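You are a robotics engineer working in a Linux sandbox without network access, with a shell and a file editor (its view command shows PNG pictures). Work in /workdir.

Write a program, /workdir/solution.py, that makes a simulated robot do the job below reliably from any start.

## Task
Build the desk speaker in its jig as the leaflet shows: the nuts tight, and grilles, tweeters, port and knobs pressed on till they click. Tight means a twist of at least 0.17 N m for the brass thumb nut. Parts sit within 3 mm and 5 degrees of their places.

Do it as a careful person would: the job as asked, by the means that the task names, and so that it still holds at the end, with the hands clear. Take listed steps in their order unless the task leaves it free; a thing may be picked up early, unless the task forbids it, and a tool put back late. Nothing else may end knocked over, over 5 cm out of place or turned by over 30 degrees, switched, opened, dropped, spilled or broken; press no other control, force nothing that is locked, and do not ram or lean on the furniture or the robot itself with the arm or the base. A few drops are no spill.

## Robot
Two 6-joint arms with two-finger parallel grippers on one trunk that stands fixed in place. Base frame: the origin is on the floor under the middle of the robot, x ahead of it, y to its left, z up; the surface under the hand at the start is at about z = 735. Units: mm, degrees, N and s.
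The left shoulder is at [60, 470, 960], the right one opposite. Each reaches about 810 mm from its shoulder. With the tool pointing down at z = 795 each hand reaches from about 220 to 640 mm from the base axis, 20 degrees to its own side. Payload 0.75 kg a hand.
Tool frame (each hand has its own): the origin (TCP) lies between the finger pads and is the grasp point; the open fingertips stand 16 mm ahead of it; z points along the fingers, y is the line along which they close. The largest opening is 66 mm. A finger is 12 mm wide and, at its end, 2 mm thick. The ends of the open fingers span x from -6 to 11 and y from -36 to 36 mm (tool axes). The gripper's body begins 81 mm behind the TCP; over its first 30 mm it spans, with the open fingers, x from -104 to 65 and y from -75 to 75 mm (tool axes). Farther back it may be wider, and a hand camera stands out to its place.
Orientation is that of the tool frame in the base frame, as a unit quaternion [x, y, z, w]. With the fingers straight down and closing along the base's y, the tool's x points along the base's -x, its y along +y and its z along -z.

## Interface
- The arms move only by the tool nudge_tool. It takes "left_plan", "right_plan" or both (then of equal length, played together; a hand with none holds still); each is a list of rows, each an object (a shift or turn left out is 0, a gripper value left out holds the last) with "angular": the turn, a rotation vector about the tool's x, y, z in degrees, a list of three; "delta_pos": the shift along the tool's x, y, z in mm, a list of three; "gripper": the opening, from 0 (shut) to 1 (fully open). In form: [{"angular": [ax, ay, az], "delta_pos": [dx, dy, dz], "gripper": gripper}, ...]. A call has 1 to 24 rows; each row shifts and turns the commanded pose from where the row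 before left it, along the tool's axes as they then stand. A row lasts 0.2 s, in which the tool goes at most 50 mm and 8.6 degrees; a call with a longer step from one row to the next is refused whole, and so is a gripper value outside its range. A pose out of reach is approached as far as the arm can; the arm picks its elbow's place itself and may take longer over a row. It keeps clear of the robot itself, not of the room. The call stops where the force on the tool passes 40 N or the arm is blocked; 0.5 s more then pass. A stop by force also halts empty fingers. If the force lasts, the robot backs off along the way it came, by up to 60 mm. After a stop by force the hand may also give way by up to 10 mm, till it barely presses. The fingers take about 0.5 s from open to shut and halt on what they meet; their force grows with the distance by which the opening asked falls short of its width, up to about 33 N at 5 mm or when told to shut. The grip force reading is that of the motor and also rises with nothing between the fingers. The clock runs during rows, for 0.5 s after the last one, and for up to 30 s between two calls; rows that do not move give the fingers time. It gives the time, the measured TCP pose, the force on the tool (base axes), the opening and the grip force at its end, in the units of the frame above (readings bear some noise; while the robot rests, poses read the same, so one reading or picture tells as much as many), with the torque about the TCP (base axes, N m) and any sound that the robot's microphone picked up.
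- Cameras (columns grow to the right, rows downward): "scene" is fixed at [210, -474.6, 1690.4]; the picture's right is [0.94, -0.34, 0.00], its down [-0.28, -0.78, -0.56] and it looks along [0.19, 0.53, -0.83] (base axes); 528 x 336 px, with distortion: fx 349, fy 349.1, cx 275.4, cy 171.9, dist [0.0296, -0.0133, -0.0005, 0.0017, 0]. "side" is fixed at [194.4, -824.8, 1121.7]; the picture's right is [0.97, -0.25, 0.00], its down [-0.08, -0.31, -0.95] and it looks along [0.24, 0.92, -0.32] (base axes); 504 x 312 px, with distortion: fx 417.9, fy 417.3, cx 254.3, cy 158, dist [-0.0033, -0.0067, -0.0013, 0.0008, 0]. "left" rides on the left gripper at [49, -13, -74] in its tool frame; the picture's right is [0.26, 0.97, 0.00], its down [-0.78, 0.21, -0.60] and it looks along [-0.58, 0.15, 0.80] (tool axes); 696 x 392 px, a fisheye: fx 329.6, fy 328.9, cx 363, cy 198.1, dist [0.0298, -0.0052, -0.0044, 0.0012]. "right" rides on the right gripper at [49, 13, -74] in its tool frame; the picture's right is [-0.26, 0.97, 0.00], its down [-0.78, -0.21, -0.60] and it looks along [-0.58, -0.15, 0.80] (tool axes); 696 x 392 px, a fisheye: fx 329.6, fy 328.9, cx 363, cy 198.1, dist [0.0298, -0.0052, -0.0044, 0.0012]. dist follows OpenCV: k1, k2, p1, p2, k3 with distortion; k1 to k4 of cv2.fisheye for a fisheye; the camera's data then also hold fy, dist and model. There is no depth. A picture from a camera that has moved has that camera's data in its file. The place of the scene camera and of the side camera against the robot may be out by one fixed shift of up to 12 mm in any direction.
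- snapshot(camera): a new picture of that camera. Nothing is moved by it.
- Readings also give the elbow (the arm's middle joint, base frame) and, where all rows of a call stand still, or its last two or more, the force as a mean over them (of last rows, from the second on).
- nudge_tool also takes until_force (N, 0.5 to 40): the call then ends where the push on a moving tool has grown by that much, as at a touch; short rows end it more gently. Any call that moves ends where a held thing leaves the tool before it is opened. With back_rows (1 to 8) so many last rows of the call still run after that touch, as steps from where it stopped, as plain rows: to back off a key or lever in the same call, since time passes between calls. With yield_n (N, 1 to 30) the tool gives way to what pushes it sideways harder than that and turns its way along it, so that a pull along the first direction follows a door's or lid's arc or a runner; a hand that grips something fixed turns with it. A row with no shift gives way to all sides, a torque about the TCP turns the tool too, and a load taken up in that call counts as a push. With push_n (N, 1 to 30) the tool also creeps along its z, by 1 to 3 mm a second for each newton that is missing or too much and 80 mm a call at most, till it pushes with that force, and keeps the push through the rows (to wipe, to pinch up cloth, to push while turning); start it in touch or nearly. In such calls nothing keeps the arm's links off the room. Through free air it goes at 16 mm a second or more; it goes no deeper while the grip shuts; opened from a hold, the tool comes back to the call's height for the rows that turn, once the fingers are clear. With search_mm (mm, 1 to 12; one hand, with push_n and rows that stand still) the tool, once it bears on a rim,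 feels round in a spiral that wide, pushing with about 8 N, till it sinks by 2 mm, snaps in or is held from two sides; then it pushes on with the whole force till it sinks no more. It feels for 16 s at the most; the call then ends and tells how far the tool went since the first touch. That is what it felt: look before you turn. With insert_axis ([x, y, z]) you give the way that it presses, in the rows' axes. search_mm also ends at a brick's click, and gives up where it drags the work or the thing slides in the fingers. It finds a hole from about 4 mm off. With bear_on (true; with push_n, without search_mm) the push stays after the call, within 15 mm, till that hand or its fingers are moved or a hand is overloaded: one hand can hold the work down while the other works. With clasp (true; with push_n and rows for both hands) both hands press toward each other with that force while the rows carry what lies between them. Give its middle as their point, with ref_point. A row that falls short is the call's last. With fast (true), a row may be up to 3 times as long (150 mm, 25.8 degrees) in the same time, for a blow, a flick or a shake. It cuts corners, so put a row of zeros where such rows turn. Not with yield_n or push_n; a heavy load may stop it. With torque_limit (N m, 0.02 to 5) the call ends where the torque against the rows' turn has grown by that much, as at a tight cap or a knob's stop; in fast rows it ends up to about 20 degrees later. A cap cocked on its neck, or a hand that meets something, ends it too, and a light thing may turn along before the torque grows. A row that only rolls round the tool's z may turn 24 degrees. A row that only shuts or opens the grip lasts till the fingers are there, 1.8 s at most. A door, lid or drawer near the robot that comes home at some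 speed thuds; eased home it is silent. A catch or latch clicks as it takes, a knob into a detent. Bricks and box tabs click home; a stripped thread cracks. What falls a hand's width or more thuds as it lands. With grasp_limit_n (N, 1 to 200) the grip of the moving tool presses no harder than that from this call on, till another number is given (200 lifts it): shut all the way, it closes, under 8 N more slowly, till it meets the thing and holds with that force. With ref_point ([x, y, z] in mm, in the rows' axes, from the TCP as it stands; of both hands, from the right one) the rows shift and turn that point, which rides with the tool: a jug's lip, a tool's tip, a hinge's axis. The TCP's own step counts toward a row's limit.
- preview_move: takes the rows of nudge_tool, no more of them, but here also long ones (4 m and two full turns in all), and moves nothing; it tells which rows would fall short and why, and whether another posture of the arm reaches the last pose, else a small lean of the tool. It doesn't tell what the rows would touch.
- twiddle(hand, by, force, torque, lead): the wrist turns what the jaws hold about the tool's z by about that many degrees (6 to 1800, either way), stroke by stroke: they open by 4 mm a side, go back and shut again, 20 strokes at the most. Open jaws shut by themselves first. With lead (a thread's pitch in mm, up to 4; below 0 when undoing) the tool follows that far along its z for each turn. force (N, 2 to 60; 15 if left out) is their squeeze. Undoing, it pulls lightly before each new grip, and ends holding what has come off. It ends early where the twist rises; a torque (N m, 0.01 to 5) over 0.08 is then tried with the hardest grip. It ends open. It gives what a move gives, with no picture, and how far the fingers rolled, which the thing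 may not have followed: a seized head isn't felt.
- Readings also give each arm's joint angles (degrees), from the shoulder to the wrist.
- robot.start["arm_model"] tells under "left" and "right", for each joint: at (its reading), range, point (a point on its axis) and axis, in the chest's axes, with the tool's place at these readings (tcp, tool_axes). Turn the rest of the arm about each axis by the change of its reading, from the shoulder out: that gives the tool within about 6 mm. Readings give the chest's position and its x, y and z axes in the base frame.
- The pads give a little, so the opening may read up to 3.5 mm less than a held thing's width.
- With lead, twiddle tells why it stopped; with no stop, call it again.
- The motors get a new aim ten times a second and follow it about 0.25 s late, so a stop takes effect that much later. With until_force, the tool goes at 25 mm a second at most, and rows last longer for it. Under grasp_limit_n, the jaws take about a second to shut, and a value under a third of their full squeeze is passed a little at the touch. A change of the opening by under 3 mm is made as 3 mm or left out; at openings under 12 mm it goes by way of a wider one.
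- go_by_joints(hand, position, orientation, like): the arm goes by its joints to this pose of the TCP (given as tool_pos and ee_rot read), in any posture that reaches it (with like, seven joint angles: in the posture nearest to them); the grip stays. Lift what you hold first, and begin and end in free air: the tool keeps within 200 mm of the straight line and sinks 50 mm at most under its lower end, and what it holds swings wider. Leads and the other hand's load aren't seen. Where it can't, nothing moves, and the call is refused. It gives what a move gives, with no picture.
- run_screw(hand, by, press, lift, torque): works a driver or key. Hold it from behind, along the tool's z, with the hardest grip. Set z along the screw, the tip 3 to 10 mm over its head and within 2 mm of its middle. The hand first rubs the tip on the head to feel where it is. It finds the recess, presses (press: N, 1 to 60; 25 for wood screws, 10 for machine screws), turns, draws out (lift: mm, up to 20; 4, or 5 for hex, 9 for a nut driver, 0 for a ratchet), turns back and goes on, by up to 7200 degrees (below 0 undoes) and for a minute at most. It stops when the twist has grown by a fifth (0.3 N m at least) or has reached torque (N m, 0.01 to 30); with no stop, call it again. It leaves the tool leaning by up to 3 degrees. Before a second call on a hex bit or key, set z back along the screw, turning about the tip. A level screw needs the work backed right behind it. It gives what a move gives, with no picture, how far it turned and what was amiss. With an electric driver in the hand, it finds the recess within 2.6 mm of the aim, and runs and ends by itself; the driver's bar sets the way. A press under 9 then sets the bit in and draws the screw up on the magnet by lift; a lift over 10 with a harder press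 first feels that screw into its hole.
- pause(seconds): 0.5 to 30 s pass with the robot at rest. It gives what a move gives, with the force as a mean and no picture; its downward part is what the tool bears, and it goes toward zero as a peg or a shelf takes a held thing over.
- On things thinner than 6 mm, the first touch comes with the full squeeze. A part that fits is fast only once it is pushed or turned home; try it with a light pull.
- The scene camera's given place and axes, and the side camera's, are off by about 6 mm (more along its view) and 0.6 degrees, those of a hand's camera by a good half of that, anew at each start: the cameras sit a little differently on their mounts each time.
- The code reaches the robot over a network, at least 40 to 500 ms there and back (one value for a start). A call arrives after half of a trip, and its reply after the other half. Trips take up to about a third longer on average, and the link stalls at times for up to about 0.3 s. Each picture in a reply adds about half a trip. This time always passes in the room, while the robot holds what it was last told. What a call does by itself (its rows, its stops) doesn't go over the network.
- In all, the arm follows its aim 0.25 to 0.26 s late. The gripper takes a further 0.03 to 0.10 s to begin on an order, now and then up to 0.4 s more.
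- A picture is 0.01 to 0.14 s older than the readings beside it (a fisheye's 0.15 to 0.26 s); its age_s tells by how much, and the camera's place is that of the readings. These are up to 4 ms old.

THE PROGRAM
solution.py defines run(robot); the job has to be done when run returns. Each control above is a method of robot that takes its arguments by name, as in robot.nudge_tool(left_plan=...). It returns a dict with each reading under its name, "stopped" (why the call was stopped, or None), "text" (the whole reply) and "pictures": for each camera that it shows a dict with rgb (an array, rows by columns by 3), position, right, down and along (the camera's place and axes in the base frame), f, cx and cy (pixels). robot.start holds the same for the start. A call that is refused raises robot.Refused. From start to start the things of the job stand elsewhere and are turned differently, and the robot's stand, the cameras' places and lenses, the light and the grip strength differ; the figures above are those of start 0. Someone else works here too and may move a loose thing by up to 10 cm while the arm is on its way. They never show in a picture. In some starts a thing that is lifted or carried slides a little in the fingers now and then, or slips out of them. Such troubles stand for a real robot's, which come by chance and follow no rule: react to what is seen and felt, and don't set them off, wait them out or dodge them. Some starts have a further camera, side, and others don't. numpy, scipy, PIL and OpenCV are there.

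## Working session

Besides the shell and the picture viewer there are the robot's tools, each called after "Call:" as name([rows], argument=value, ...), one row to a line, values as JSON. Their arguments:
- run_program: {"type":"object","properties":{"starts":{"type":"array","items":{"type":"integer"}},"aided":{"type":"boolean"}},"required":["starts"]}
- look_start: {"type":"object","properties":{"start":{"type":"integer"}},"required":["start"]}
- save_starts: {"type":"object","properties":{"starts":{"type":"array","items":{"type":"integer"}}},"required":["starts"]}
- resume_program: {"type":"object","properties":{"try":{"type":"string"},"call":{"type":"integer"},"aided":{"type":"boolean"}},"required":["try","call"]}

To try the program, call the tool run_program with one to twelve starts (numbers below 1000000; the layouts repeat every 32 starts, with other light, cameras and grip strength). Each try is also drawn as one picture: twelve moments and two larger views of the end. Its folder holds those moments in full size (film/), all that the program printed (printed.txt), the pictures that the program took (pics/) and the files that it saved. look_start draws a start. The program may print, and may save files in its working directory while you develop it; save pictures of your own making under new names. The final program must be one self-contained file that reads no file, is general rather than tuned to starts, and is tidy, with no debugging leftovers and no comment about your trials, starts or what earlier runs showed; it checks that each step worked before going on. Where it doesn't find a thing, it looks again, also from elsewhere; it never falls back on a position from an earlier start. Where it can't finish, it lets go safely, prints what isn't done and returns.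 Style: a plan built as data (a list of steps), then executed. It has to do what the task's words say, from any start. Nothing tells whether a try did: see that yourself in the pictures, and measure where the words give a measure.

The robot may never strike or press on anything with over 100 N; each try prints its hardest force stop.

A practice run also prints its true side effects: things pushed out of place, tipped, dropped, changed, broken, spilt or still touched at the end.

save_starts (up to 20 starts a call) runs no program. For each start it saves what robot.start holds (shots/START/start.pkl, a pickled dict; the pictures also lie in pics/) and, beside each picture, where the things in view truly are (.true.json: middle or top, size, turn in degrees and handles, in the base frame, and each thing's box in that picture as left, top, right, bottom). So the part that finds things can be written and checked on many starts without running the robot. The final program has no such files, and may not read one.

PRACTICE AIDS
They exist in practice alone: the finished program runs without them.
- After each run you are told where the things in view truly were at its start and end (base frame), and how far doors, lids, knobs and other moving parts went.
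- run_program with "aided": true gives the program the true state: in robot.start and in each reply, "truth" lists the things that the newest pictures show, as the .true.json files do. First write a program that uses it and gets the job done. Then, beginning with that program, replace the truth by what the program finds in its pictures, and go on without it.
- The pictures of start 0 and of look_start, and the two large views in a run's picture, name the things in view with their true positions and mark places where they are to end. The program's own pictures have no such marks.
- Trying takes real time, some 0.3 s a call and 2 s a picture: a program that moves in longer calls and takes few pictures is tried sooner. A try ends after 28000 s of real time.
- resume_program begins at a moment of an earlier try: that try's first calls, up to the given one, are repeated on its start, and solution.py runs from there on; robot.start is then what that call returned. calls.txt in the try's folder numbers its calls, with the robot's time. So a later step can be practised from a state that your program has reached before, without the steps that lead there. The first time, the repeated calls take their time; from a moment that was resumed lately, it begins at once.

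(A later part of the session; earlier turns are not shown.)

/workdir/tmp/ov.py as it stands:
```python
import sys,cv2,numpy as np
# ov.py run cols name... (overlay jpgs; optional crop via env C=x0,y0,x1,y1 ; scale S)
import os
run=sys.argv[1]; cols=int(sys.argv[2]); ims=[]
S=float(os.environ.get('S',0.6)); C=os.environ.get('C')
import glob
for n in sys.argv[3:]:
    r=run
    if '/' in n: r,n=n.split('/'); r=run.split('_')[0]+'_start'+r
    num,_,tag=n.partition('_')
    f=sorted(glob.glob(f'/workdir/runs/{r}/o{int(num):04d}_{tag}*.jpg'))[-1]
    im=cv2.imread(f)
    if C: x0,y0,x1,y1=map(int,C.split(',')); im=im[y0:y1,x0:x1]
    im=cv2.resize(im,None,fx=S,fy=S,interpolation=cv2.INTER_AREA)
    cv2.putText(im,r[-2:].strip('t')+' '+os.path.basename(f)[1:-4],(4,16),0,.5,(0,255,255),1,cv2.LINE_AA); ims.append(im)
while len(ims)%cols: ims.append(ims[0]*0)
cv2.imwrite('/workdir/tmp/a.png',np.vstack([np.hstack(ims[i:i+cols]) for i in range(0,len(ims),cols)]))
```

```bash
cd /workdir/tmp; cat s1.py; cat hdb.py; S=0.5 python ov.py 019_start7 3 34_stray 37_stray 43_stray 17/118_stray 17/124_stray 17/332_stray 23/36_stray 23/47_stray 23/353_stray 26/35_stray 26/128_stray 26/109_stray
```

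```text
"""stray finder on recorded pictures: the known things come from the truth"""
from g1 import *
def bench_at(r,f,kind,where):
    s=int(r.split('start')[1])%32; b=bench_of(s); return b
def test(r,c,kind,near,reach=150):
    F=db(r); f=[f for f in F if f['fit']=='stray' and f['call']==c][0]; v=view_of(f)
    s=int(r.split('start')[1])%32; b=bench_of(s)
    h=[g for g in F if g['fit']=='host' and g['call']<c][-1]
    b.host=CLOSED_CABINET
    hf=v.search(b.host,b.cabinet,[6,6,4,.7,.7,1],v.eye,30)
    b.parts=[p for p in b.parts if p.kind.round and not (p.kind is kind)]
    t=time.time(); p=b.find_stray(v,kind,np.array(near),reach); print(r,c,kind.name,'%.1fs'%(time.time()-t),p and (p.kind.tilt,p.T[:3,3],yaw_of(p.T)))
    return overlay(v,[(p.kind.shape,p.T)] if p else [],1)
if __name__=='__main__':
    tile([test('016_start22',584,NUT,(334,-54,816)),test('016_start22',971,DRIVER,(336,20,0)),test('016_start28',1958,TWEETER,(403,-113,0)),
      test('016_start8',971,TWEETER,(482,-117,0)),test('018_start41',794,DRIVER,(515,-218,0)),test('018_start39',1104,KNOB,(521,104,0))],2)
"""database of fits with prior and truth"""
from dev import *
import os,re
KINDS={k.name:k for k in (BATTERY,AMPLIFIER,DIVIDER,PAD,BAFFLE,NUT,DRIVER,GRILLE,TWEETER,PORT,KNOB)}
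NAMES.update(port='port',knob='knob')
def nums(s): return np.array([float(x) for x in re.findall(r'-?\d+\.?\d*',s)])
def db(run):
    L=pickle.load(open(f'/workdir/runs/{run}/log.pkl','rb'))
    files=sorted((f for f in glob.glob(f'/workdir/runs/{run}/pics/*.png') if not os.path.basename(f).startswith('000')),key=lambda f:int(os.path.basename(f).split('_')[0]))
    tr={}; legs=[]
    for l in open(f'/workdir/runs/{run}/trace.txt'):
        w=l.split()
        if len(w)<3 or not w[0].isdigit(): continue
        if w[2] in('sight','held','seated'): tr[(int(w[0]),w[2])]=(w[3],nums(' '.join(w[4:])))
        if w[2]=='LEG': legs.append((int(w[0]),w[3],w[5],w[6],int(w[7])))
    k=-1; out=[]; width={}; truth=[]; lastleg=None
    for l in L:
        if l.get('name')=='snapshot' and 'reply' in l: k+=1
        if 'reply' in l:
            width.update({h:l['reply'][h+'_width'] for h in SIDES if h+'_width' in l['reply']}); truth=l['reply'].get('truth',truth)
        if 'fit' in l:
            f=dict(l,run=run,file=files[k],width=width[l['side']],truth=truth)
            if (l['call'],l['fit']) in tr:
                f['name'],n=tr[(l['call'],l['fit'])]; f['n']=n; kind=KINDS[f['name']]; T=l['poses'][0]
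                f['leg']=[g for g in legs if g[0]<l['call']][-1]
                c=apply(T,kind.middle); cands=[t for t in truth if NAMES[kind.name] in t['name'] and np.linalg.norm(np.array(t['centre'])-c)<40]
                f['true']=min(cands,key=lambda t:np.linalg.norm(np.array(t['centre'])-c)) if cands else None
                if l['fit']=='held':
                    f['slid']=n[8]>n[0]+.12; tw=np.kron(np.eye(2),l['tool'][:3,:3])@(n[9:15] if f['slid'] else n[2:8]); pads=apply(l['tool'],PINCH)
                    f['prior']=turned(shifted(T,-tw[:3]),rot(tw[3:]).T,pads); f['first']=f['leg']!=lastleg; lastleg=f['leg']
            out.append(f)
    return out
def view_of(f):
    v=View(loadpic(f['file']),f['cam']); v.tool=f['tool']; v.side=f['side']; v.q=f['q']
    for c in finger_pieces(f['width']): v.hide(apply(f['tool'],c))
    v.gains=white_balance(v); return v
def crop(f,T,z,half,size=330,things=None,label=''):
    v=view_of(f); c=v.project(apply(T,(0,0,z))); r=max(12,half*329/np.linalg.norm(apply(T,(0,0,z))-v.eye)); s=size/2/r
    if things: im=overlay(v,things,s,(c[0]-r,c[1]-r,c[0]+r+1,c[1]+r+1))[:size,:size]
    else:
        im=(255*(loadpic(f['file'])['rgb']/255.)**.75).astype(np.uint8)[...,::-1]
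        im=cv2.warpAffine(im,np.array([[s,0,-(c[0]-r)*s],[0,s,-(c[1]-r)*s]]),(size,size),flags=cv2.INTER_CUBIC)
    im=np.ascontiguousarray(im); cv2.putText(im,'%s %d %s %s'%(f['run'][4:].replace('start',''),f['call'],f['fit'],label),(3,12),0,.42,(0,255,255),1); return im
def runs(n): return sorted((os.path.basename(d) for d in glob.glob(f'/workdir/runs/{n}_start*') if os.path.isdir(d)),key=lambda r:int(r.split('start')[1]))
def alldb(n):
    p=f'/workdir/tmp/db{n}.pkl'
    if not os.path.exists(p): pickle.dump([f for r in runs(n) for f in db(r)],open(p,'wb'))
    return pickle.load(open(p,'rb'))
```

View /workdir/tmp/a.png

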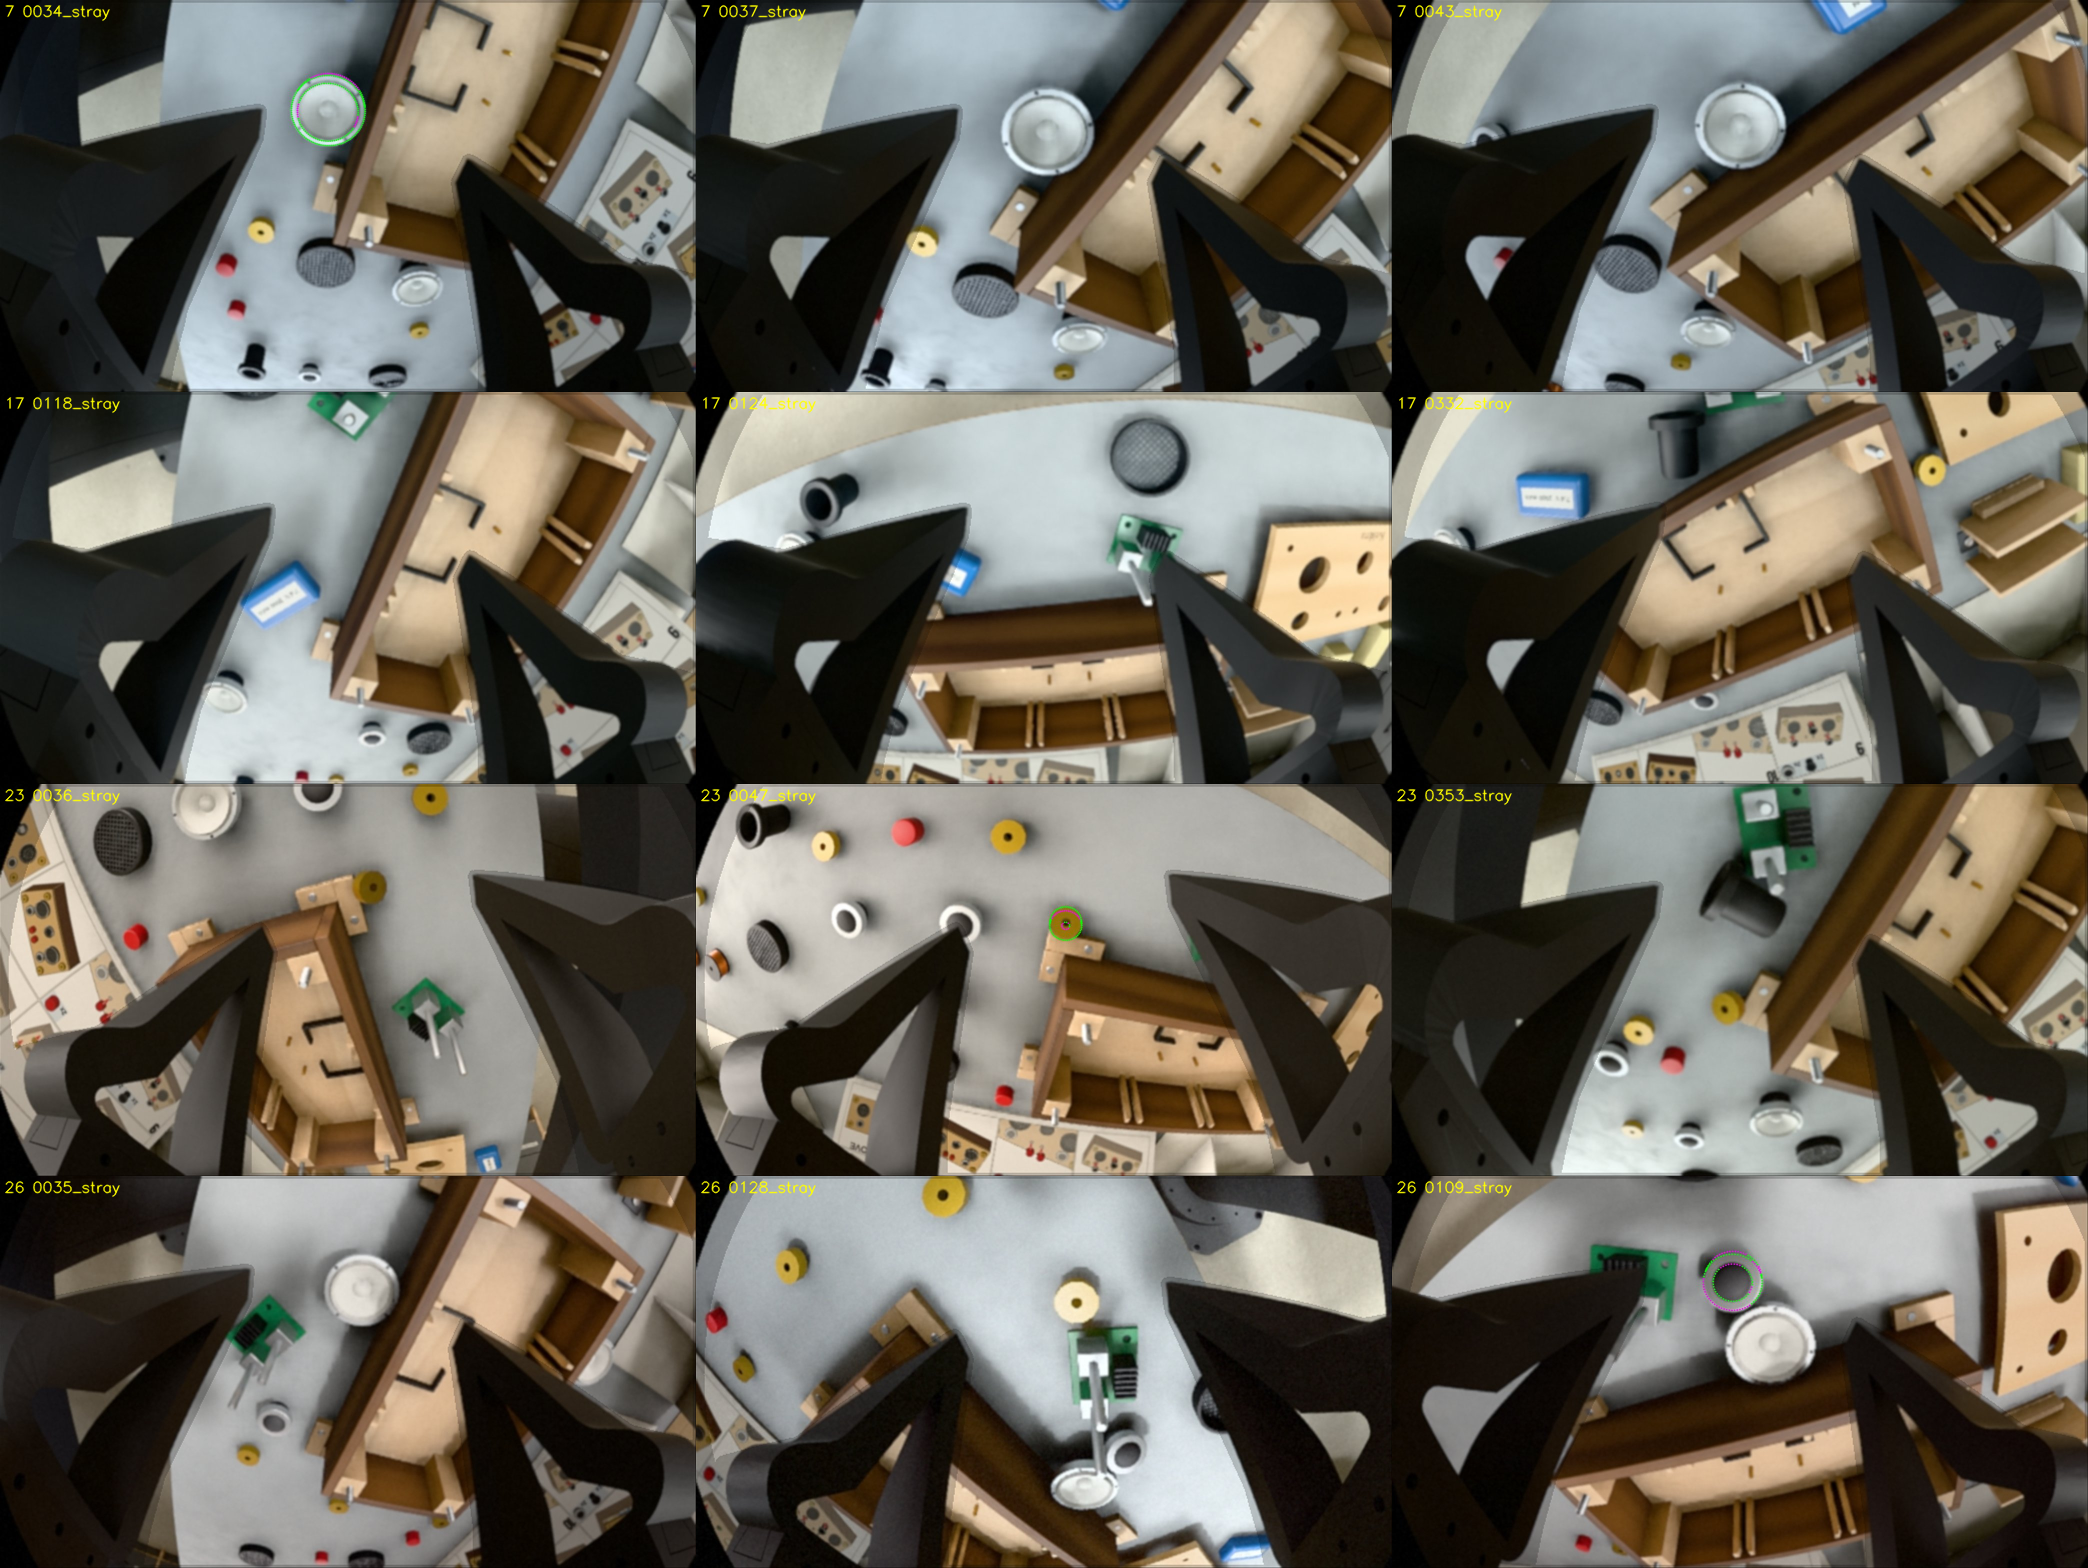

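```bash
cd /workdir; cat src/b_shape.py src/c_view.py
```

```text
# ---------------------------------------------------------------------------------------------
# Shapes: coloured boxes and upright cylinders
# ---------------------------------------------------------------------------------------------

SIDE_SHADE = 0.55


def box(x, y, z, colour, edges=True):
    return "box", np.array([sorted(x), sorted(y), sorted(z)], float).T.ravel(), colour, edges


def cylinder(x, y, z, diameter, colour, edges=True):
    return "cylinder", np.array([x, y, z[0], diameter / 2, 0, z[1]], float), colour, edges


def spot(x, y, z, diameter, colour):
    """A hole or a round patch in a top face."""
    return cylinder(x, y, (z, z + 0.02), diameter, colour)


def span(middle, size):
    return middle - size / 2, middle + size / 2


class Shape:
    """A rigid thing made of solids, with points spread along its edges.

    plain: it looks so like its surroundings that the light decides which side of an edge is the brighter."""

    ROUNDING = 0.0

    def __init__(self, solids, spacing=3.0, plain=False):
        solids = sorted(solids, key=lambda solid: solid[0])
        self.solids = solids
        self.boxes = np.array([s[1] for s in solids if s[0] == "box"]).reshape(-1, 6)
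        self.cylinders = np.array([s[1] for s in solids if s[0] == "cylinder"]).reshape(-1, 6)
        self.colours = np.array([s[2] for s in solids], float)
        self.spacing, self.plain = spacing, plain
        rows = [np.c_[points, tangents, np.full(len(points), i)]
                for i, (kind, size, _, edges) in enumerate(solids) if edges
                for points, tangents in (self._box_edges if kind == "box" else self._rims)(size)]
        self.rigid_edges = np.vstack(rows + [np.zeros((0, 7))])
        ends = np.vstack([self.boxes[:, :3], self.boxes[:, 3:]] + [
            [[x - r, y - r, z0], [x + r, y + r, z1]] for x, y, z0, r, _, z1 in self.cylinders])
        self.low, self.high = ends.min(0), ends.max(0)

    def _spread(self, start, end):
        count = max(1, int(np.linalg.norm(end - start) / self.spacing))
        along = (np.arange(count) + 0.5)[:, None] / count
        return start + along * (end - start), np.tile(unit(end - start), (count, 1))

    def _box_edges(self, size):
        for axis in range(3):
            for a in (0, 3):
                for b in (0, 3):
                    i, j = (axis + 1) % 3, (axis + 2) % 3
                    start = size[:3].copy()
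                    start[i], start[j] = size[i + a], size[j + b]
                    end = start.copy()
                    end[axis] = size[axis + 3]
                    if end[axis] - start[axis] > 1.0:
                        yield self._spread(start, end)

    def _rims(self, size):
        x, y, z0, radius, _, z1 = size
        angle = np.linspace(0, 2 * np.pi, max(10, int(2 * np.pi * radius / self.spacing)), False)
        c, s = np.cos(angle), np.sin(angle)
        for z in (z1, z0) if z1 - z0 > 0.5 else (z1,):
            yield np.c_[x + radius * c, y + radius * s, z + 0 * c], np.c_[-s, c, 0 * c]

    def edges(self, eye):
        """Rows of point, tangent and solid, with the cylinders' outlines as seen from the eye."""
        rows = [self.rigid_edges]
        for i, (x, y, z0, radius, _, z1) in enumerate(self.cylinders, len(self.boxes)):
            away = np.hypot(eye[0] - x, eye[1] - y)
            if self.solids[i][3] and z1 - z0 > 2 and away > radius * 1.2:
                for side in (-1, 1):
                    a = np.arctan2(eye[1] - y, eye[0] - x) + side * np.arccos(radius / away)
                    foot = np.array([x + radius * np.cos(a), y + radius * np.sin(a), z0])
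                    points, tangents = self._spread(foot, foot + (z1 - z0) * UP)
                    rows.append(np.c_[points, tangents, np.full(len(points), i)])
        return np.vstack(rows)

    def cast(self, eye, rays):
        """How far each ray goes till it meets the shape, and the colour there."""
        reach = np.full(len(rays), np.inf)
        colour = np.zeros((len(rays), 3))
        inverse = 1 / np.where(np.abs(rays) < 1e-9, 1e-9, rays)
        a, b = (self.low - eye) * inverse, (self.high - eye) * inverse
        near = np.flatnonzero(np.minimum(a, b).max(1) <= np.maximum(a, b).min(1))
        if not len(near):
            return reach, colour
        rays, inverse = rays[near], inverse[near]

        def slab(table, axis):
            a = np.outer(inverse[:, axis], table[:, axis] - eye[axis])
            b = np.outer(inverse[:, axis], table[:, axis + 3] - eye[axis])
            return np.minimum(a, b), np.maximum(a, b)

        (x0, x1), (y0, y1) = slab(self.boxes, 0), slab(self.boxes, 1)
        offset = self.cylinders[:, :2] - eye[:2]
        flat = np.maximum((rays[:, :2] ** 2).sum(1), 1e-12)[:, None]
        middle = rays[:, :2] @ offset.T / flat
        half = middle ** 2 - ((offset ** 2).sum(1) - self.cylinders[:, 3] ** 2) / flat
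        half = np.where(half > 0, np.sqrt(np.abs(half)), -1.0)
        side_in = np.hstack([np.maximum(x0, y0), middle - half])
        side_out = np.hstack([np.minimum(x1, y1), middle + half])
        top_in, top_out = slab(np.vstack([self.boxes, self.cylinders]), 2)
        enter = np.maximum(side_in, top_in)
        enter[(enter > np.minimum(side_out, top_out)) | (enter < 0)] = np.inf
        first = np.arange(len(rays)), enter.argmin(1)
        reach[near] = enter[first]
        shade = np.where(top_in[first] > side_in[first], 1.0, SIDE_SHADE)
        colour[near] = self.colours[first[1]] * shade[:, None]
        return reach, colour

    def seen(self, view, T, others=(), most=500):
        """The edge points in sight, with the colour step that is expected across each: zero for any."""
        rows = self.edges(apply(inv(T), view.eye))
        rows = rows[view.shows(view.project(apply(T, rows[:, :3])))]
        if len(rows) > 4 * most:
            rows = rows[np.linspace(0, len(rows) - 1, 4 * most).astype(int)]
        points = apply(T, rows[:, :3])
        pixels, normals = view.normals(points, rows[:, 3:6] @ T[:3, :3].T)
        probes = (1.3 + 1.6 * self.ROUNDING) * normals
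        rays = view.rays(np.vstack([pixels, pixels - probes, pixels + probes]))
        reach, colour, _ = cast_scene([(self, T), *others], view.eye, rays)
        reach, colour = reach.reshape(3, -1), colour.reshape(3, -1, 3)
        step = colour[2] - colour[1]
        contrast = np.linalg.norm(step, axis=1) / (np.linalg.norm(colour[1] + colour[2], axis=1) + 1)
        in_front = reach[0] > np.linalg.norm(points - view.eye, axis=1) - 0.3 - self.ROUNDING
        seen = in_front & (self.plain | (contrast > 0.06))
        step[self.plain & (contrast < 0.36)] = 0
        return rows[seen], unit(step[seen])


class Cushion(Shape):
    """A box with rounded edges."""

    ROUNDING = 2.5

    def __init__(self, length, width, height, colour):
        super().__init__([box(span(0, length), span(0, width), (0, height), colour)])
        inner = np.array([self.low + self.ROUNDING, self.high - self.ROUNDING])
        self.core = Shape([box(*inner.T, colour)], 2.0).rigid_edges

    def edges(self, eye):
        """The outline lies where the sight grazes the rounding, a crease half way round it."""
        points, tangents = self.core[:, :3], self.core[:, 3:6]
        corner = np.sign(points - (self.low + self.high) / 2) * (1 - np.abs(tangents))
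        faces_in_sight = ((eye - points) * corner > self.ROUNDING).sum(1)
        outward = unit(np.cross(eye - points, tangents))
        outward *= np.sign((outward * corner).sum(1))[:, None]
        outward[faces_in_sight == 2] = unit(corner[faces_in_sight == 2])
        return np.c_[points + self.ROUNDING * outward, self.core[:, 3:]][faces_in_sight > 0]


class Toppled(Shape):
    """A round shape that has tipped over about its y axis."""

    def __init__(self, shape, tilt):
        self.standing = Shape([(*solid[:3], solid[3] or solid[1][2] == 0) for solid in shape.solids], shape.spacing)
        self.P = self.resting(tilt)
        edges = self._placed(self.standing.rigid_edges)
        super().__init__([box(*np.array([edges.min(0), edges.max(0)]).T[:3], (0, 0, 0))], plain=True)
        self.rigid_edges = edges

    def resting(self, tilt):
        """The standing shape's pose when it touches the ground at a tilt, with its middle over the origin."""
        T = pose(R=rot_y(tilt)) @ pose(-self.standing.high[2] / 2 * UP)
        corners = [(radius, 0, z) for _, _, z0, radius, _, z1 in self.standing.cylinders for z in (z0, z1)]
        return lifted(T, -apply(T, corners)[:, 2].min())

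    def _placed(self, rows):
        return np.c_[apply(self.P, rows[:, :3]), rows[:, 3:6] @ self.P[:3, :3].T, rows[:, 6]]

    def edges(self, eye):
        return self._placed(self.standing.edges(apply(inv(self.P), eye)))

    def cast(self, eye, rays):
        return self.standing.cast(apply(inv(self.P), eye), rays @ self.P[:3, :3])


def cast_scene(things, eye, rays):
    """Casts rays against (shape, pose) pairs and the table: their reach, colour and thing."""
    reach = np.where(rays[:, 2] < 0, (TABLE - 0.5 - eye[2]) / np.minimum(rays[:, 2], -1e-9), 1e5)
    colour = np.tile(np.array(GREY, float), (len(rays), 1))
    which = np.full(len(rays), -1)
    for i, (shape, T) in enumerate(things):
        far, seen = shape.cast(apply(inv(T), eye), rays @ T[:3, :3])
        nearer = far < reach + (30 if i == 0 else 0) * (which < 0)
        reach[nearer], colour[nearer], which[nearer] = far[nearer], seen[nearer], i
    return reach, colour, which


# ---------------------------------------------------------------------------------------------
# Pictures, and fitting shapes to their edges
# ---------------------------------------------------------------------------------------------

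WIDEST_SEARCH = 50  # pixels


class Fit:
    """A fitted pose: how well it is pinned down, and what share of its edges was found."""

    def __init__(self, T, information=None, share=0.0, count=0):
        self.T, self.information, self.share, self.count = T, information, share, count


class View:
    """One picture of a hand's fisheye camera, with the camera's pose T."""

    def __init__(self, picture, T):
        self.T = T
        self.image = cv2.GaussianBlur(picture["rgb"].astype(np.float32), (0, 0), 0.7)
        self.focal = np.array([picture["f"], picture.get("fy", picture["f"])])
        self.centre = np.array([picture["cx"], picture["cy"]])
        self.dist = np.asarray(picture["dist"], float)
        self.size = np.array(self.image.shape[1::-1])
        self.free = np.zeros(self.image.shape[:2], np.uint8)
        cv2.circle(self.free, tuple(int(c) for c in self.centre), int(1.08 * self.focal[0]), 1, -1)
        self.free[:3] = self.free[-3:] = self.free[:, :3] = self.free[:, -3:] = 0

    @property
    def eye(self):
        return self.T[:3, 3]

    @cached_property
    def slopes(self):
        """How the colours change along the rows and the columns, with a margin round the picture."""
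        soft = cv2.GaussianBlur(self.image, (0, 0), 1.5)
        scale = (self.free / (np.linalg.norm(soft, axis=2) + 60))[..., None].astype(np.float32)
        slopes = np.dstack([np.gradient(soft, axis=1) * scale, np.gradient(soft, axis=0) * scale])
        return np.pad(slopes, [(WIDEST_SEARCH, WIDEST_SEARCH)] * 2 + [(0, 0)])

    def _bent(self, angle):
        return angle * np.polyval(np.r_[self.dist[::-1], 1], angle ** 2)

    def project(self, points):
        local = (points - self.eye) @ self.T[:3, :3]
        radius = np.maximum(np.hypot(local[..., 0], local[..., 1]), 1e-9)
        angle = np.arctan2(radius, local[..., 2])
        bent = np.where(angle < 1.4, self._bent(angle), angle + 0.1)
        return self.centre + self.focal * local[..., :2] * (bent / radius)[..., None]

    def rays(self, pixels):
        flat = (np.asarray(pixels, float) - self.centre) / self.focal
        bent = np.maximum(np.linalg.norm(flat, axis=-1), 1e-9)
        angle = bent
        for _ in range(4):
            angle = angle + bent - self._bent(angle)
        local = np.concatenate([flat * (np.sin(angle) / bent)[..., None], np.cos(angle)[..., None]], -1)
        return local @ self.T[:3, :3].T

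    def on_level(self, pixels, z):
        rays = self.rays(pixels)
        return self.eye + rays * ((z - self.eye[2]) / np.minimum(rays[..., 2:], -1e-3))

    def sample(self, pixels, image=None):
        image = self.image if image is None else image
        grid = np.asarray(pixels, np.float32).reshape(len(pixels), -1, 2)
        values = cv2.remap(image, grid, None, cv2.INTER_LINEAR, borderMode=cv2.BORDER_REPLICATE)
        return values.reshape(np.shape(pixels)[:-1] + image.shape[2:])

    def shows(self, pixels):
        u = np.clip(np.rint(pixels), 0, self.size - 1).astype(int)
        return self.free[u[..., 1], u[..., 0]] > 0

    def hide(self, corners, margin=7):
        """Takes a convex piece of the hand out of what the picture is said to show."""
        along = np.linspace(0, 1, 6)[:, None, None, None]
        pixels = self.project((corners[:, None] * along + corners[None] * (1 - along)).reshape(-1, 3))
        hull = cv2.convexHull(np.rint(pixels).astype(np.int32))
        cv2.fillConvexPoly(self.free, hull, 0)
        cv2.polylines(self.free, [hull], True, 0, margin)

    def normals(self, points, tangents):
        pixels = self.project(points)
        along = unit(self.project(points + 0.1 * tangents) - pixels)
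        return pixels, np.c_[-along[:, 1], along[:, 0]]

    def edge_offsets(self, pixels, normals, steps, reach):
        """How far along its normal each edge lies in the picture, and how marked it is."""
        offsets = np.arange(-reach - 1.5, reach + 1.6, 0.5)
        line = pixels[:, None] + offsets[None, :, None] * normals[:, None]
        aside = np.c_[normals[:, 1], -normals[:, 0]][:, None]
        profile = sum(self.sample(line + k * aside) for k in (-1.2, 0, 1.2)) / 3
        change = profile[:, 2:] - profile[:, :-2]
        size = np.linalg.norm(change, axis=2)
        agreement = np.einsum("nkc,nc->nk", change, steps) / (size + 1e-3) + ~steps.any(1)[:, None]
        slope = size * np.clip(0.25 + 1.5 * agreement, 0, 1) * self.shows(line[:, 1:-1])
        middle = slope[:, 1:-1]
        peak = (middle >= slope[:, :-2]) & (middle > slope[:, 2:])
        marked = middle / (np.linalg.norm(profile[:, 2:-2], axis=2) + 60)
        merit = np.minimum(marked, 0.1) * peak * np.exp(-0.8 * (offsets[2:-2] / reach) ** 2)
        i, k = np.arange(len(pixels)), merit.argmax(1)
        a, b, c = slope[i, k], slope[i, k + 1], slope[i, k + 2]
        fine = np.clip(0.25 * (c - a) / np.maximum(2 * b - a - c, 1e-6), -0.3, 0.3)
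        return offsets[2:-2][k] + fine, marked[i, k] * peak[i, k]

    def fit(self, shape, start, leeway, pivot=None, others=(), reaches=(6, 3, 2), prior=None):
        """Moves the shape from its start pose onto the picture's edges.

        leeway: how far the pose may be from the prior, as a twist about the pivot."""
        prior = start if prior is None else prior
        pivot = prior[:3, 3] if pivot is None else pivot
        stiffness = np.diag(1 / np.square(leeway)) if np.ndim(leeway) == 1 else np.linalg.inv(leeway)
        twist = twist_between(prior, start, pivot)
        for reach in reaches:
            T = twisted(prior, twist, pivot)
            rows, steps = shape.seen(self, T, others)
            if len(rows) < 6:
                return Fit(T)
            points = apply(T, rows[:, :3])
            pixels, normals = self.normals(points, rows[:, 3:6] @ T[:3, :3].T)
            offsets, marked = self.edge_offsets(pixels, normals, steps, reach)
            pull = np.stack([((self.project(points + 0.1 * e) - pixels) * normals).sum(1) * 10
                             for e in np.eye(3)], 1)
            J = np.hstack([pull, np.radians(np.cross(points - pivot - twist[:3], pull))])
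            trust = np.clip((marked - 0.012) / 0.04, 0, 1) * min(1.0, 60 / len(rows))
            change = np.zeros(6)
            for scale in np.geomspace(reach, max(0.5, reach / 6), 7):
                weight = trust / (1 + ((offsets - J @ change) / scale) ** 2) ** 2 / max(0.5, reach / 6) ** 2
                information = J.T @ (J * weight[:, None])
                change = np.linalg.solve(information + stiffness, J.T @ (weight * offsets) - stiffness @ twist)
            twist = twist_between(prior, twisted(T, change, pivot + twist[:3]), pivot)
        found = (np.abs(offsets - J @ change) < 1.0) & (marked > 0.02)
        return Fit(twisted(prior, twist, pivot), information, found.mean(), int(found.sum()))

    def best_shifts(self, shape, T, radius, others=(), count=1):
        """The shifts in the picture that lay most of the shape's edges on matching ones."""
        rows, steps = shape.seen(self, T, others, most=300)
        if len(rows) < 6:
            return []
        pick = np.linspace(0, len(rows) - 1, min(len(rows), 250)).astype(int)
        rows, steps = rows[pick], steps[pick]
        pixels, normals = self.normals(apply(T, rows[:, :3]), rows[:, 3:6] @ T[:3, :3].T)
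        slopes = self.slopes[WIDEST_SEARCH - radius:, WIDEST_SEARCH - radius:]
        total = np.zeros((radius + 1, radius + 1), np.float32)
        for (u, v), normal, step in zip(np.rint(pixels).astype(int), normals, steps):
            patch = slopes[v:v + 2 * radius + 1:2, u:u + 2 * radius + 1:2]
            across = patch[..., :3] * np.float32(normal[0]) + patch[..., 3:] * np.float32(normal[1])
            total += np.clip(across @ np.float32(step) if step.any() else np.abs(across).sum(2) / 2, -0.01, 0.03)
        peaks = np.argwhere(total == cv2.dilate(total, np.ones((5, 5))))
        peaks = peaks[np.argsort(-total[tuple(peaks.T)])[:count]]
        return [(total[v, u] / len(rows) / 0.03, pixels.mean(0), 2.0 * np.array([u, v]) - radius)
                for v, u in peaks]

    def search(self, shape, prior, leeway, pivot, radius, others=(), variants=(), tries=2):
        """Fits a shape that may be far from its prior in the picture."""
        starts = []
        for T in (prior, *variants):
            for score, middle, shift in self.best_shifts(shape, T, radius, others, tries):
                a, b = self.rays([middle, middle + shift])
                starts.append((score, turned(T, rot(np.degrees(np.cross(a, b))), self.eye)))
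        starts.sort(key=lambda start: -start[0])
        fits = [self.fit(shape, T, leeway, pivot, others, (12, 8, 5, 3, 2), prior) for _, T in starts[:tries]]
        return max(fits, key=lambda fit: fit.share, default=Fit(prior))
```

```bash
cd /workdir/tmp; cat ct.py; python ct.py 019_start19 433 475 | cut -c1-170
```

```text
"""ct.py run_start [from [to]] : compact trace"""
import sys,re
r=sys.argv[1]; a=int(sys.argv[2]) if len(sys.argv)>2 else 0; b=int(sys.argv[3]) if len(sys.argv)>3 else 10**9
out=[];cur=''
def nums(s): return [float(x) for x in re.findall(r'-?\d+\.?\d*',s)]
def f(v): return ' '.join(('%.1f'%x).replace('-0.0','0').replace('0.0','0') if abs(x)<.05 else ('%.1f'%x if abs(x)<100 else '%.0f'%x) for x in v)
for l in open(f'/workdir/runs/{r}/trace.txt'):
    m=re.match(r'(\d+) (\d+)s (.*)',l)
    if not m: continue
    c,t,s=int(m[1]),m[2],m[3]
    if not a<=c<=b: continue
    w=s.split()[0]; n=nums(s)
    if w in('places','kind','calibrate','calibration','mount','cabinet','host','down','lean') or 'go_by_j' in s and w=='SAID': continue
    if w=='feed': cur+=' f%.0f/%.0f'%(n[0],n[3]); continue
    if w=='scrub': cur+=' s%.0f'%n[3]; continue
    if w=='held':
        big=max(map(abs,n[2:8]))>2 or (n[8]>n[0]+.12)
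        if big: cur+=' held(%.2f %s)'%((n[8],f(n[9:])) if n[8]>n[0]+.12 else (n[0],f(n[2:8])))
        continue
    if w=='line': cur+=' L'; continue
    if w=='shut': cur+=' shut%.1f'%n[0]; continue
    if w=='sight': cur+=' sight(q%.2f %s)'%(n[2],f(n[3:6]+n[8:])); continue
    if w=='dipped': cur+=' dip(%s)'%f(n[:3]); continue
    if w=='press': cur+=' p%.0f/%.1f'%(n[0],n[3]); continue
    if w=='stroke': cur+=' st(%.1f %.2f)'%(n[0],n[1]); continue
    if w=='tighten': cur+=' t%.0f/%.2f'%(n[0],n[1]); continue
    if w=='seated': cur+=' seat(q%.2f %s)'%(n[2],f(n[3:])); continue
    if w=='CHECK': continue
    s=re.sub(r'(-?\d+\.\d)\d',r'\1',s)
    if w=='LEG': out.append(cur); cur='%d %ss %s'%(c,t,s[4:150])
    else: cur+=' |%d %s|'%(c,s[:150])
out.append(cur); print('\n'.join(x for x in out if x))
 shut19.4 held(0.70 2.2 -1.0 -6.1 0 0 0) L L f14/16 f11/16 s15 s15 s15 s15 s15 s13 f9/9 f5/9 s9 s9 s9 s9 held(0.53 0.7 -0.2 -2.1 0 0 0) L L f16/17 f12/17 s17 s17 s18 s17 
```

```bash
cd /workdir/tmp; python ct.py 019_start19 367 560 | cut -c1-2500; python ct.py 019_start9 18 60 | cut -c1-700;  python ct.py 019_start19 18 50 | cut -c1-700; python ct.py 019_start28 18 60 | cut -c1-700
```

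```text
367 800s knob 7.2 set_down right 0 0 [464.8 -363.9 735.0] 15.0 [365.7 -60.0 735.0] 60.0 sight(q0.79 -1.0 -0.2 0.3 0) sight(q0.84 -0.1 0.3 0.4 0) shut19.4 f4/5 f0/2 f-3/1
385 835s knob 2.0 click_in left 16 0 [366.5 -59.5 735.0] -60.0 [569.6 95.5 814.0] -29.8 sight(q0.75 3.2 3.7 -2.5 0) sight(q0.72 -0.7 0.8 0.9 0) shut19.4 L f19/20 f15/14 f9/10 f5/5 f0/4 p11/-0.2 |405 SAID nudge_tool None heard: snap| p17/-0.8
407 880s knob 9.2 set_down right 0 0 [390.7 -384.2 735.0] 15.0 [415.7 -60.0 735.0] 15.0 sight(q0.81 -1.2 -0.5 0.8 0) sight(q0.81 -0.1 0.4 0.5 0) shut19.4 f4/5 f0/2 f-2/1
425 916s knob 3.1 click_in left 24 0 [416.8 -58.8 735.0] -30.0 [569.7 63.5 814.0] -59.8 sight(q0.64 1.8 1.8 -1.4 0) sight(q0.80 0.3 0.1 -0.5 0) shut19.4 held(0.70 2.2 -1.0 -6.1 0 0 0) L L f14/16 f11/16 s15 s15 s15 s15 s15 s13 f9/9 f5/9 s9 s9 s9 s9 held(0.53 0.7 -0.2 -2.1 0 0 0) L L f16/17 f12/17 s17 s17 s18 s17 s16 s17 s17 s17 s16 s17 held(0.47 0.5 0.1 -2.6 0 0 0) L L f15/20 f13/18 s18 s19 s17 s18 s16 s19 s16 s19 s16 f11/15 s14 s17 s14 s16 s12 f8/12 s12 s14 s12 s14 s12 s14 s13 s15 s13 s14 f34/33 f29/31 f26/25 f20/21 f16/17 f12/14 f9/13 s13 s13 s13 s13 s13 s13 s13 s13 s12 s13 |533 TROUBLE knob it does not go in|
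533 1160s knob 4.3 click_in left 24 0 [418.2 -56.6 733.9] -29.9 [569.7 63.5 814.0] -14.8 sight(q0.72 1.0 3.0 0.9 0) sight(q0.75 0.4 0.1 -0.9 0) shut19.4 L f15/16 f11/8 f4/4 f-1/4 |550 SAID nudge_tool None heard: snap| p11/-1.3
 |18 lacking []|
18 36s amplifier 11.2 lay_in left 32 0 [597.1 72.6 735.0] -12.0 [514.6 78.2 743.1] -0.2 sight(q0.28 -1.0 -1.7 0.5 0) |22 LOST amplifier it is not where it was| |25 strays [(np.float64(0.5), 0, [598.0, 72.0, 735.0]), (np.float64(0.5), 0, [598.0, 72.0, 735.0]), (np.float64(0.2), 0, [617.0, 65.0, 734.0]), (np.float6| |25 look for amplifier [597.1 72.6 735.0] (0 [597.8 71.9 734.7] -12.2)| |28 strays [(np.float64(0.5), 0, [599.0, 71.0, 734.0]), (np.float64(0.2), 0, [618.0, 65.0, 733.0]), (np.float64(0.2), 0, [619.0, 101.0, 735.0]), (np.float| |28 look for amplifier [597.8 71.9 734.7] (0 [599.0 71.5 733.8] -12.1)|
28 94s amplifier 15.9 lay_in left 32 0 [599.0 71.5 733.8] -12.1 [514.6 78.2 743.1] -0.2 sight(q0.27 -2.9 -0.3 1.4 -0.6) |31 LOST amplifier it is not where it was| |34 strays [(np.float64(0.5), 0, [599.0, 72.0, 734.0]), (np.float64(0.2), 0, [617.0, 64.0, 734.0]), (np.float64(0.1), 0, [596.0, 36.0, 733.0]), (np.float6| |34 look for amplifier [599.0 71.5 735.0] (0 [598.6 71.6 734.3] -12.2)| |37 strays [(np.float64(0.5), 0, [599.0, 72.0, 734.0]), (np.float64(0.2), 0, [618.0, 65.0, 733.0]), (np.float64(0.1), 0, [614.0, 104.0, 736.0]), (np.float| |37 look for amplifier [598.6 71.6 734.3] (0 [598.6 71.6 733.9] -12.0)|
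37 122s amplifier 16.5 lay_in left -30 0 [598.6 71.6 733.9] 168.0 [514.6 78.2 743.1] 179.7 sight(q0.65 -0.2 0.4 0.4 -0.4) shut36.9 L L f13/12 f7/7 f3/3 f-2/1 seat(q0.57 0.6 0.1 0.8 0.1 -0.3 0.4)
59 172s baffle 3.0 lay_in left 8 0 [414.9 406.7 755.0] -90.1 [483.6 78.4 804.0] -90.2
 |18 lacking []| |18 SWEEP 1 180.0 [114.2 -85.4] 222.0 [('nut', [635.0, 257.0])]|
18 35s amplifier 23.6 sweep left 42 0 [389.3 157.3 735.0] 73.6 [645.1 -5.7 735.0] -60.9 sight(q0.53 2.2 -4.8 0.5 -0.4) shut0.0 |27 LOST amplifier the fingers did not get hold of it| |31 strays [(np.float64(0.2), 0, [360.0, 237.0, 735.0]), (np.float64(0.1), 0, [518.0, 216.0, 743.0]), (np.float64(0.0), 0, [463.0, 203.0, 743.0]), (np.flo| |31 look for amplifier [391.6 152.7 735.0] None| |34 strays [(np.float64(0.1), 0, [463.0, 208.0, 744.0]), (np.float64(0.0), 0, [573.0, 306.0, 735.0]), (np.float64(0.0), 0, [431.0, 217.0, 735.0]), (np.flo| |34 look for amplifier [461.6 152.7 735.0] None| |37 strays [(np.float64(0.6), 0, [359.0, 236.0, 735.0]), (np.float64(0.1), 0, [365.0, 259.0, 735.0]), (np.fl
40 125s amplifier 24.3 sweep left 42 0 [358.5 236.2 735.3] 88.6 [645.1 -5.7 735.0] -60.9 sight(q0.53 2.1 -3.7 0.5 -0.3) shut4.7
 |18 lacking []| |18 SWEEP -1 180.0 [126.4 -99.2] 54.0 [('nut', [648.0, -156.0])]|
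18 31s amplifier 17.7 set_down left 0 0 [390.9 64.5 735.0] -27.8 [354.4 120.0 735.0] -90.0 sight(q0.61 0.5 1.2 -0.4 -0.1) shut47.2 f4/4 f-0/1 f-3/1
36 98s amplifier 11.9 sweep right 32 0 [355.5 119.1 735.0] 90.0 [646.6 -61.3 735.0] -0.8 sight(q0.50 -2.1 -5.7 -0.9 -0.6) shut0.0 |45 LOST amplifier the fingers did not get hold of it| |49 strays [(np.float64(0.7), 0, [376.0, 61.0, 735.0]), (np.float64(0.4), 0, [372.0, 45.0, 735.0]), (np.float64(0.2), 0, [374.0, 40.0, 734.0]), (np.float6| |49 look for amplifier [353.4 113.0 735.0] (0 [375.7 60.9 735.5] -102.5)| |52 strays [(np.float64(0.7), 0, [376.0, 61.0, 735.0]), (np.float64(0.7), 0, [376.0, 61.0, 735.0]), (np.float64(0.3), 0, [373.0, 45.0, 735.0]), (np.float6| |52 look for amplifier [375.7 60.9 735.5] (0 [375.9 60.6 734.9] -102.2)|
52 140s amplifier 13.5 sweep right 32 0 [375.9 60.6 734.9] 77.7 [646.6 -61.3 735.0] -0.8 sight(q0.52 -1.1 -3.6 -0.4 -0.7) shut36.7
```

```bash
cd /workdir/tmp; grep -E "^(43[0-9]|44[0-9]|45[0-9]|46[0-9]) .*(held|pivoted|line up|down|shut|host)" ../runs/019_start19/trace.txt | cut -c1-160; ls ../runs/019_start19/o04[3-9]*held* ../runs/019_start19/o05*held* | xargs -n1 basename | tr '\n' ' '; C=500,100,950,500 S=0.9 python ov.py 019_start19 4 $(ls ../runs/019_start19/o04[3-9]*held* ../runs/019_start19/o05*held* | xargs -n1 basename | sed 's/^o0*//; s/.jpg//' | head -8)
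```

```text
432 933s down [4.30 0.97 2.75]
433 935s shut 19.40 31.80 [3.94 1.44 2.99]
438 943s held knob 0.57 24 [0.09 -0.06 -0.55 -0.00 0.00 0.00] 0.70 [2.23 -0.96 -6.12 -0.00 0.01 0.00]
438 943s host 0.82 110 [-0.51 1.23 -0.40 -0.04 0.09 -0.15]
438 943s line up [1.67 -1.73 -9.45 0.01 0.27 0.03]
440 946s held knob 0.68 25 [0.06 -0.05 -0.11 -0.01 0.00 0.00] 0.71 [-2.12 0.92 5.56 0.00 0.01 -0.00]
440 946s host 0.83 91 [-0.51 1.09 -0.24 0.04 0.10 -0.14]
440 946s line up [-0.11 -0.53 0.42 -0.04 0.07 0.01]
458 986s held knob 0.53 19 [0.73 -0.19 -2.15 0.00 0.02 -0.00] 0.58 [1.08 -0.48 -2.88 -0.00 0.01 0.00]
458 986s host 0.82 102 [-0.01 0.92 -0.09 -0.03 -0.14 -0.19]
458 986s line up [7.50 -5.64 -7.66 -1.04 -0.62 0.39]
460 989s held knob 0.61 22 [0.37 -0.28 -0.74 -0.01 0.00 0.00] 0.62 [-3.18 1.28 8.36 -0.00 0.00 0.00]
460 989s host 0.77 82 [0.02 1.06 -0.18 0.00 -0.27 -0.14]
460 989s line up [-0.64 1.02 -1.15 0.25 -0.26 -0.04]
o0438_held.jpg o0440_held.jpg o0458_held.jpg o0460_held.jpg o0475_held.jpg o0477_held.jpg o0514_held.jpg o0545_held.jpg 
```

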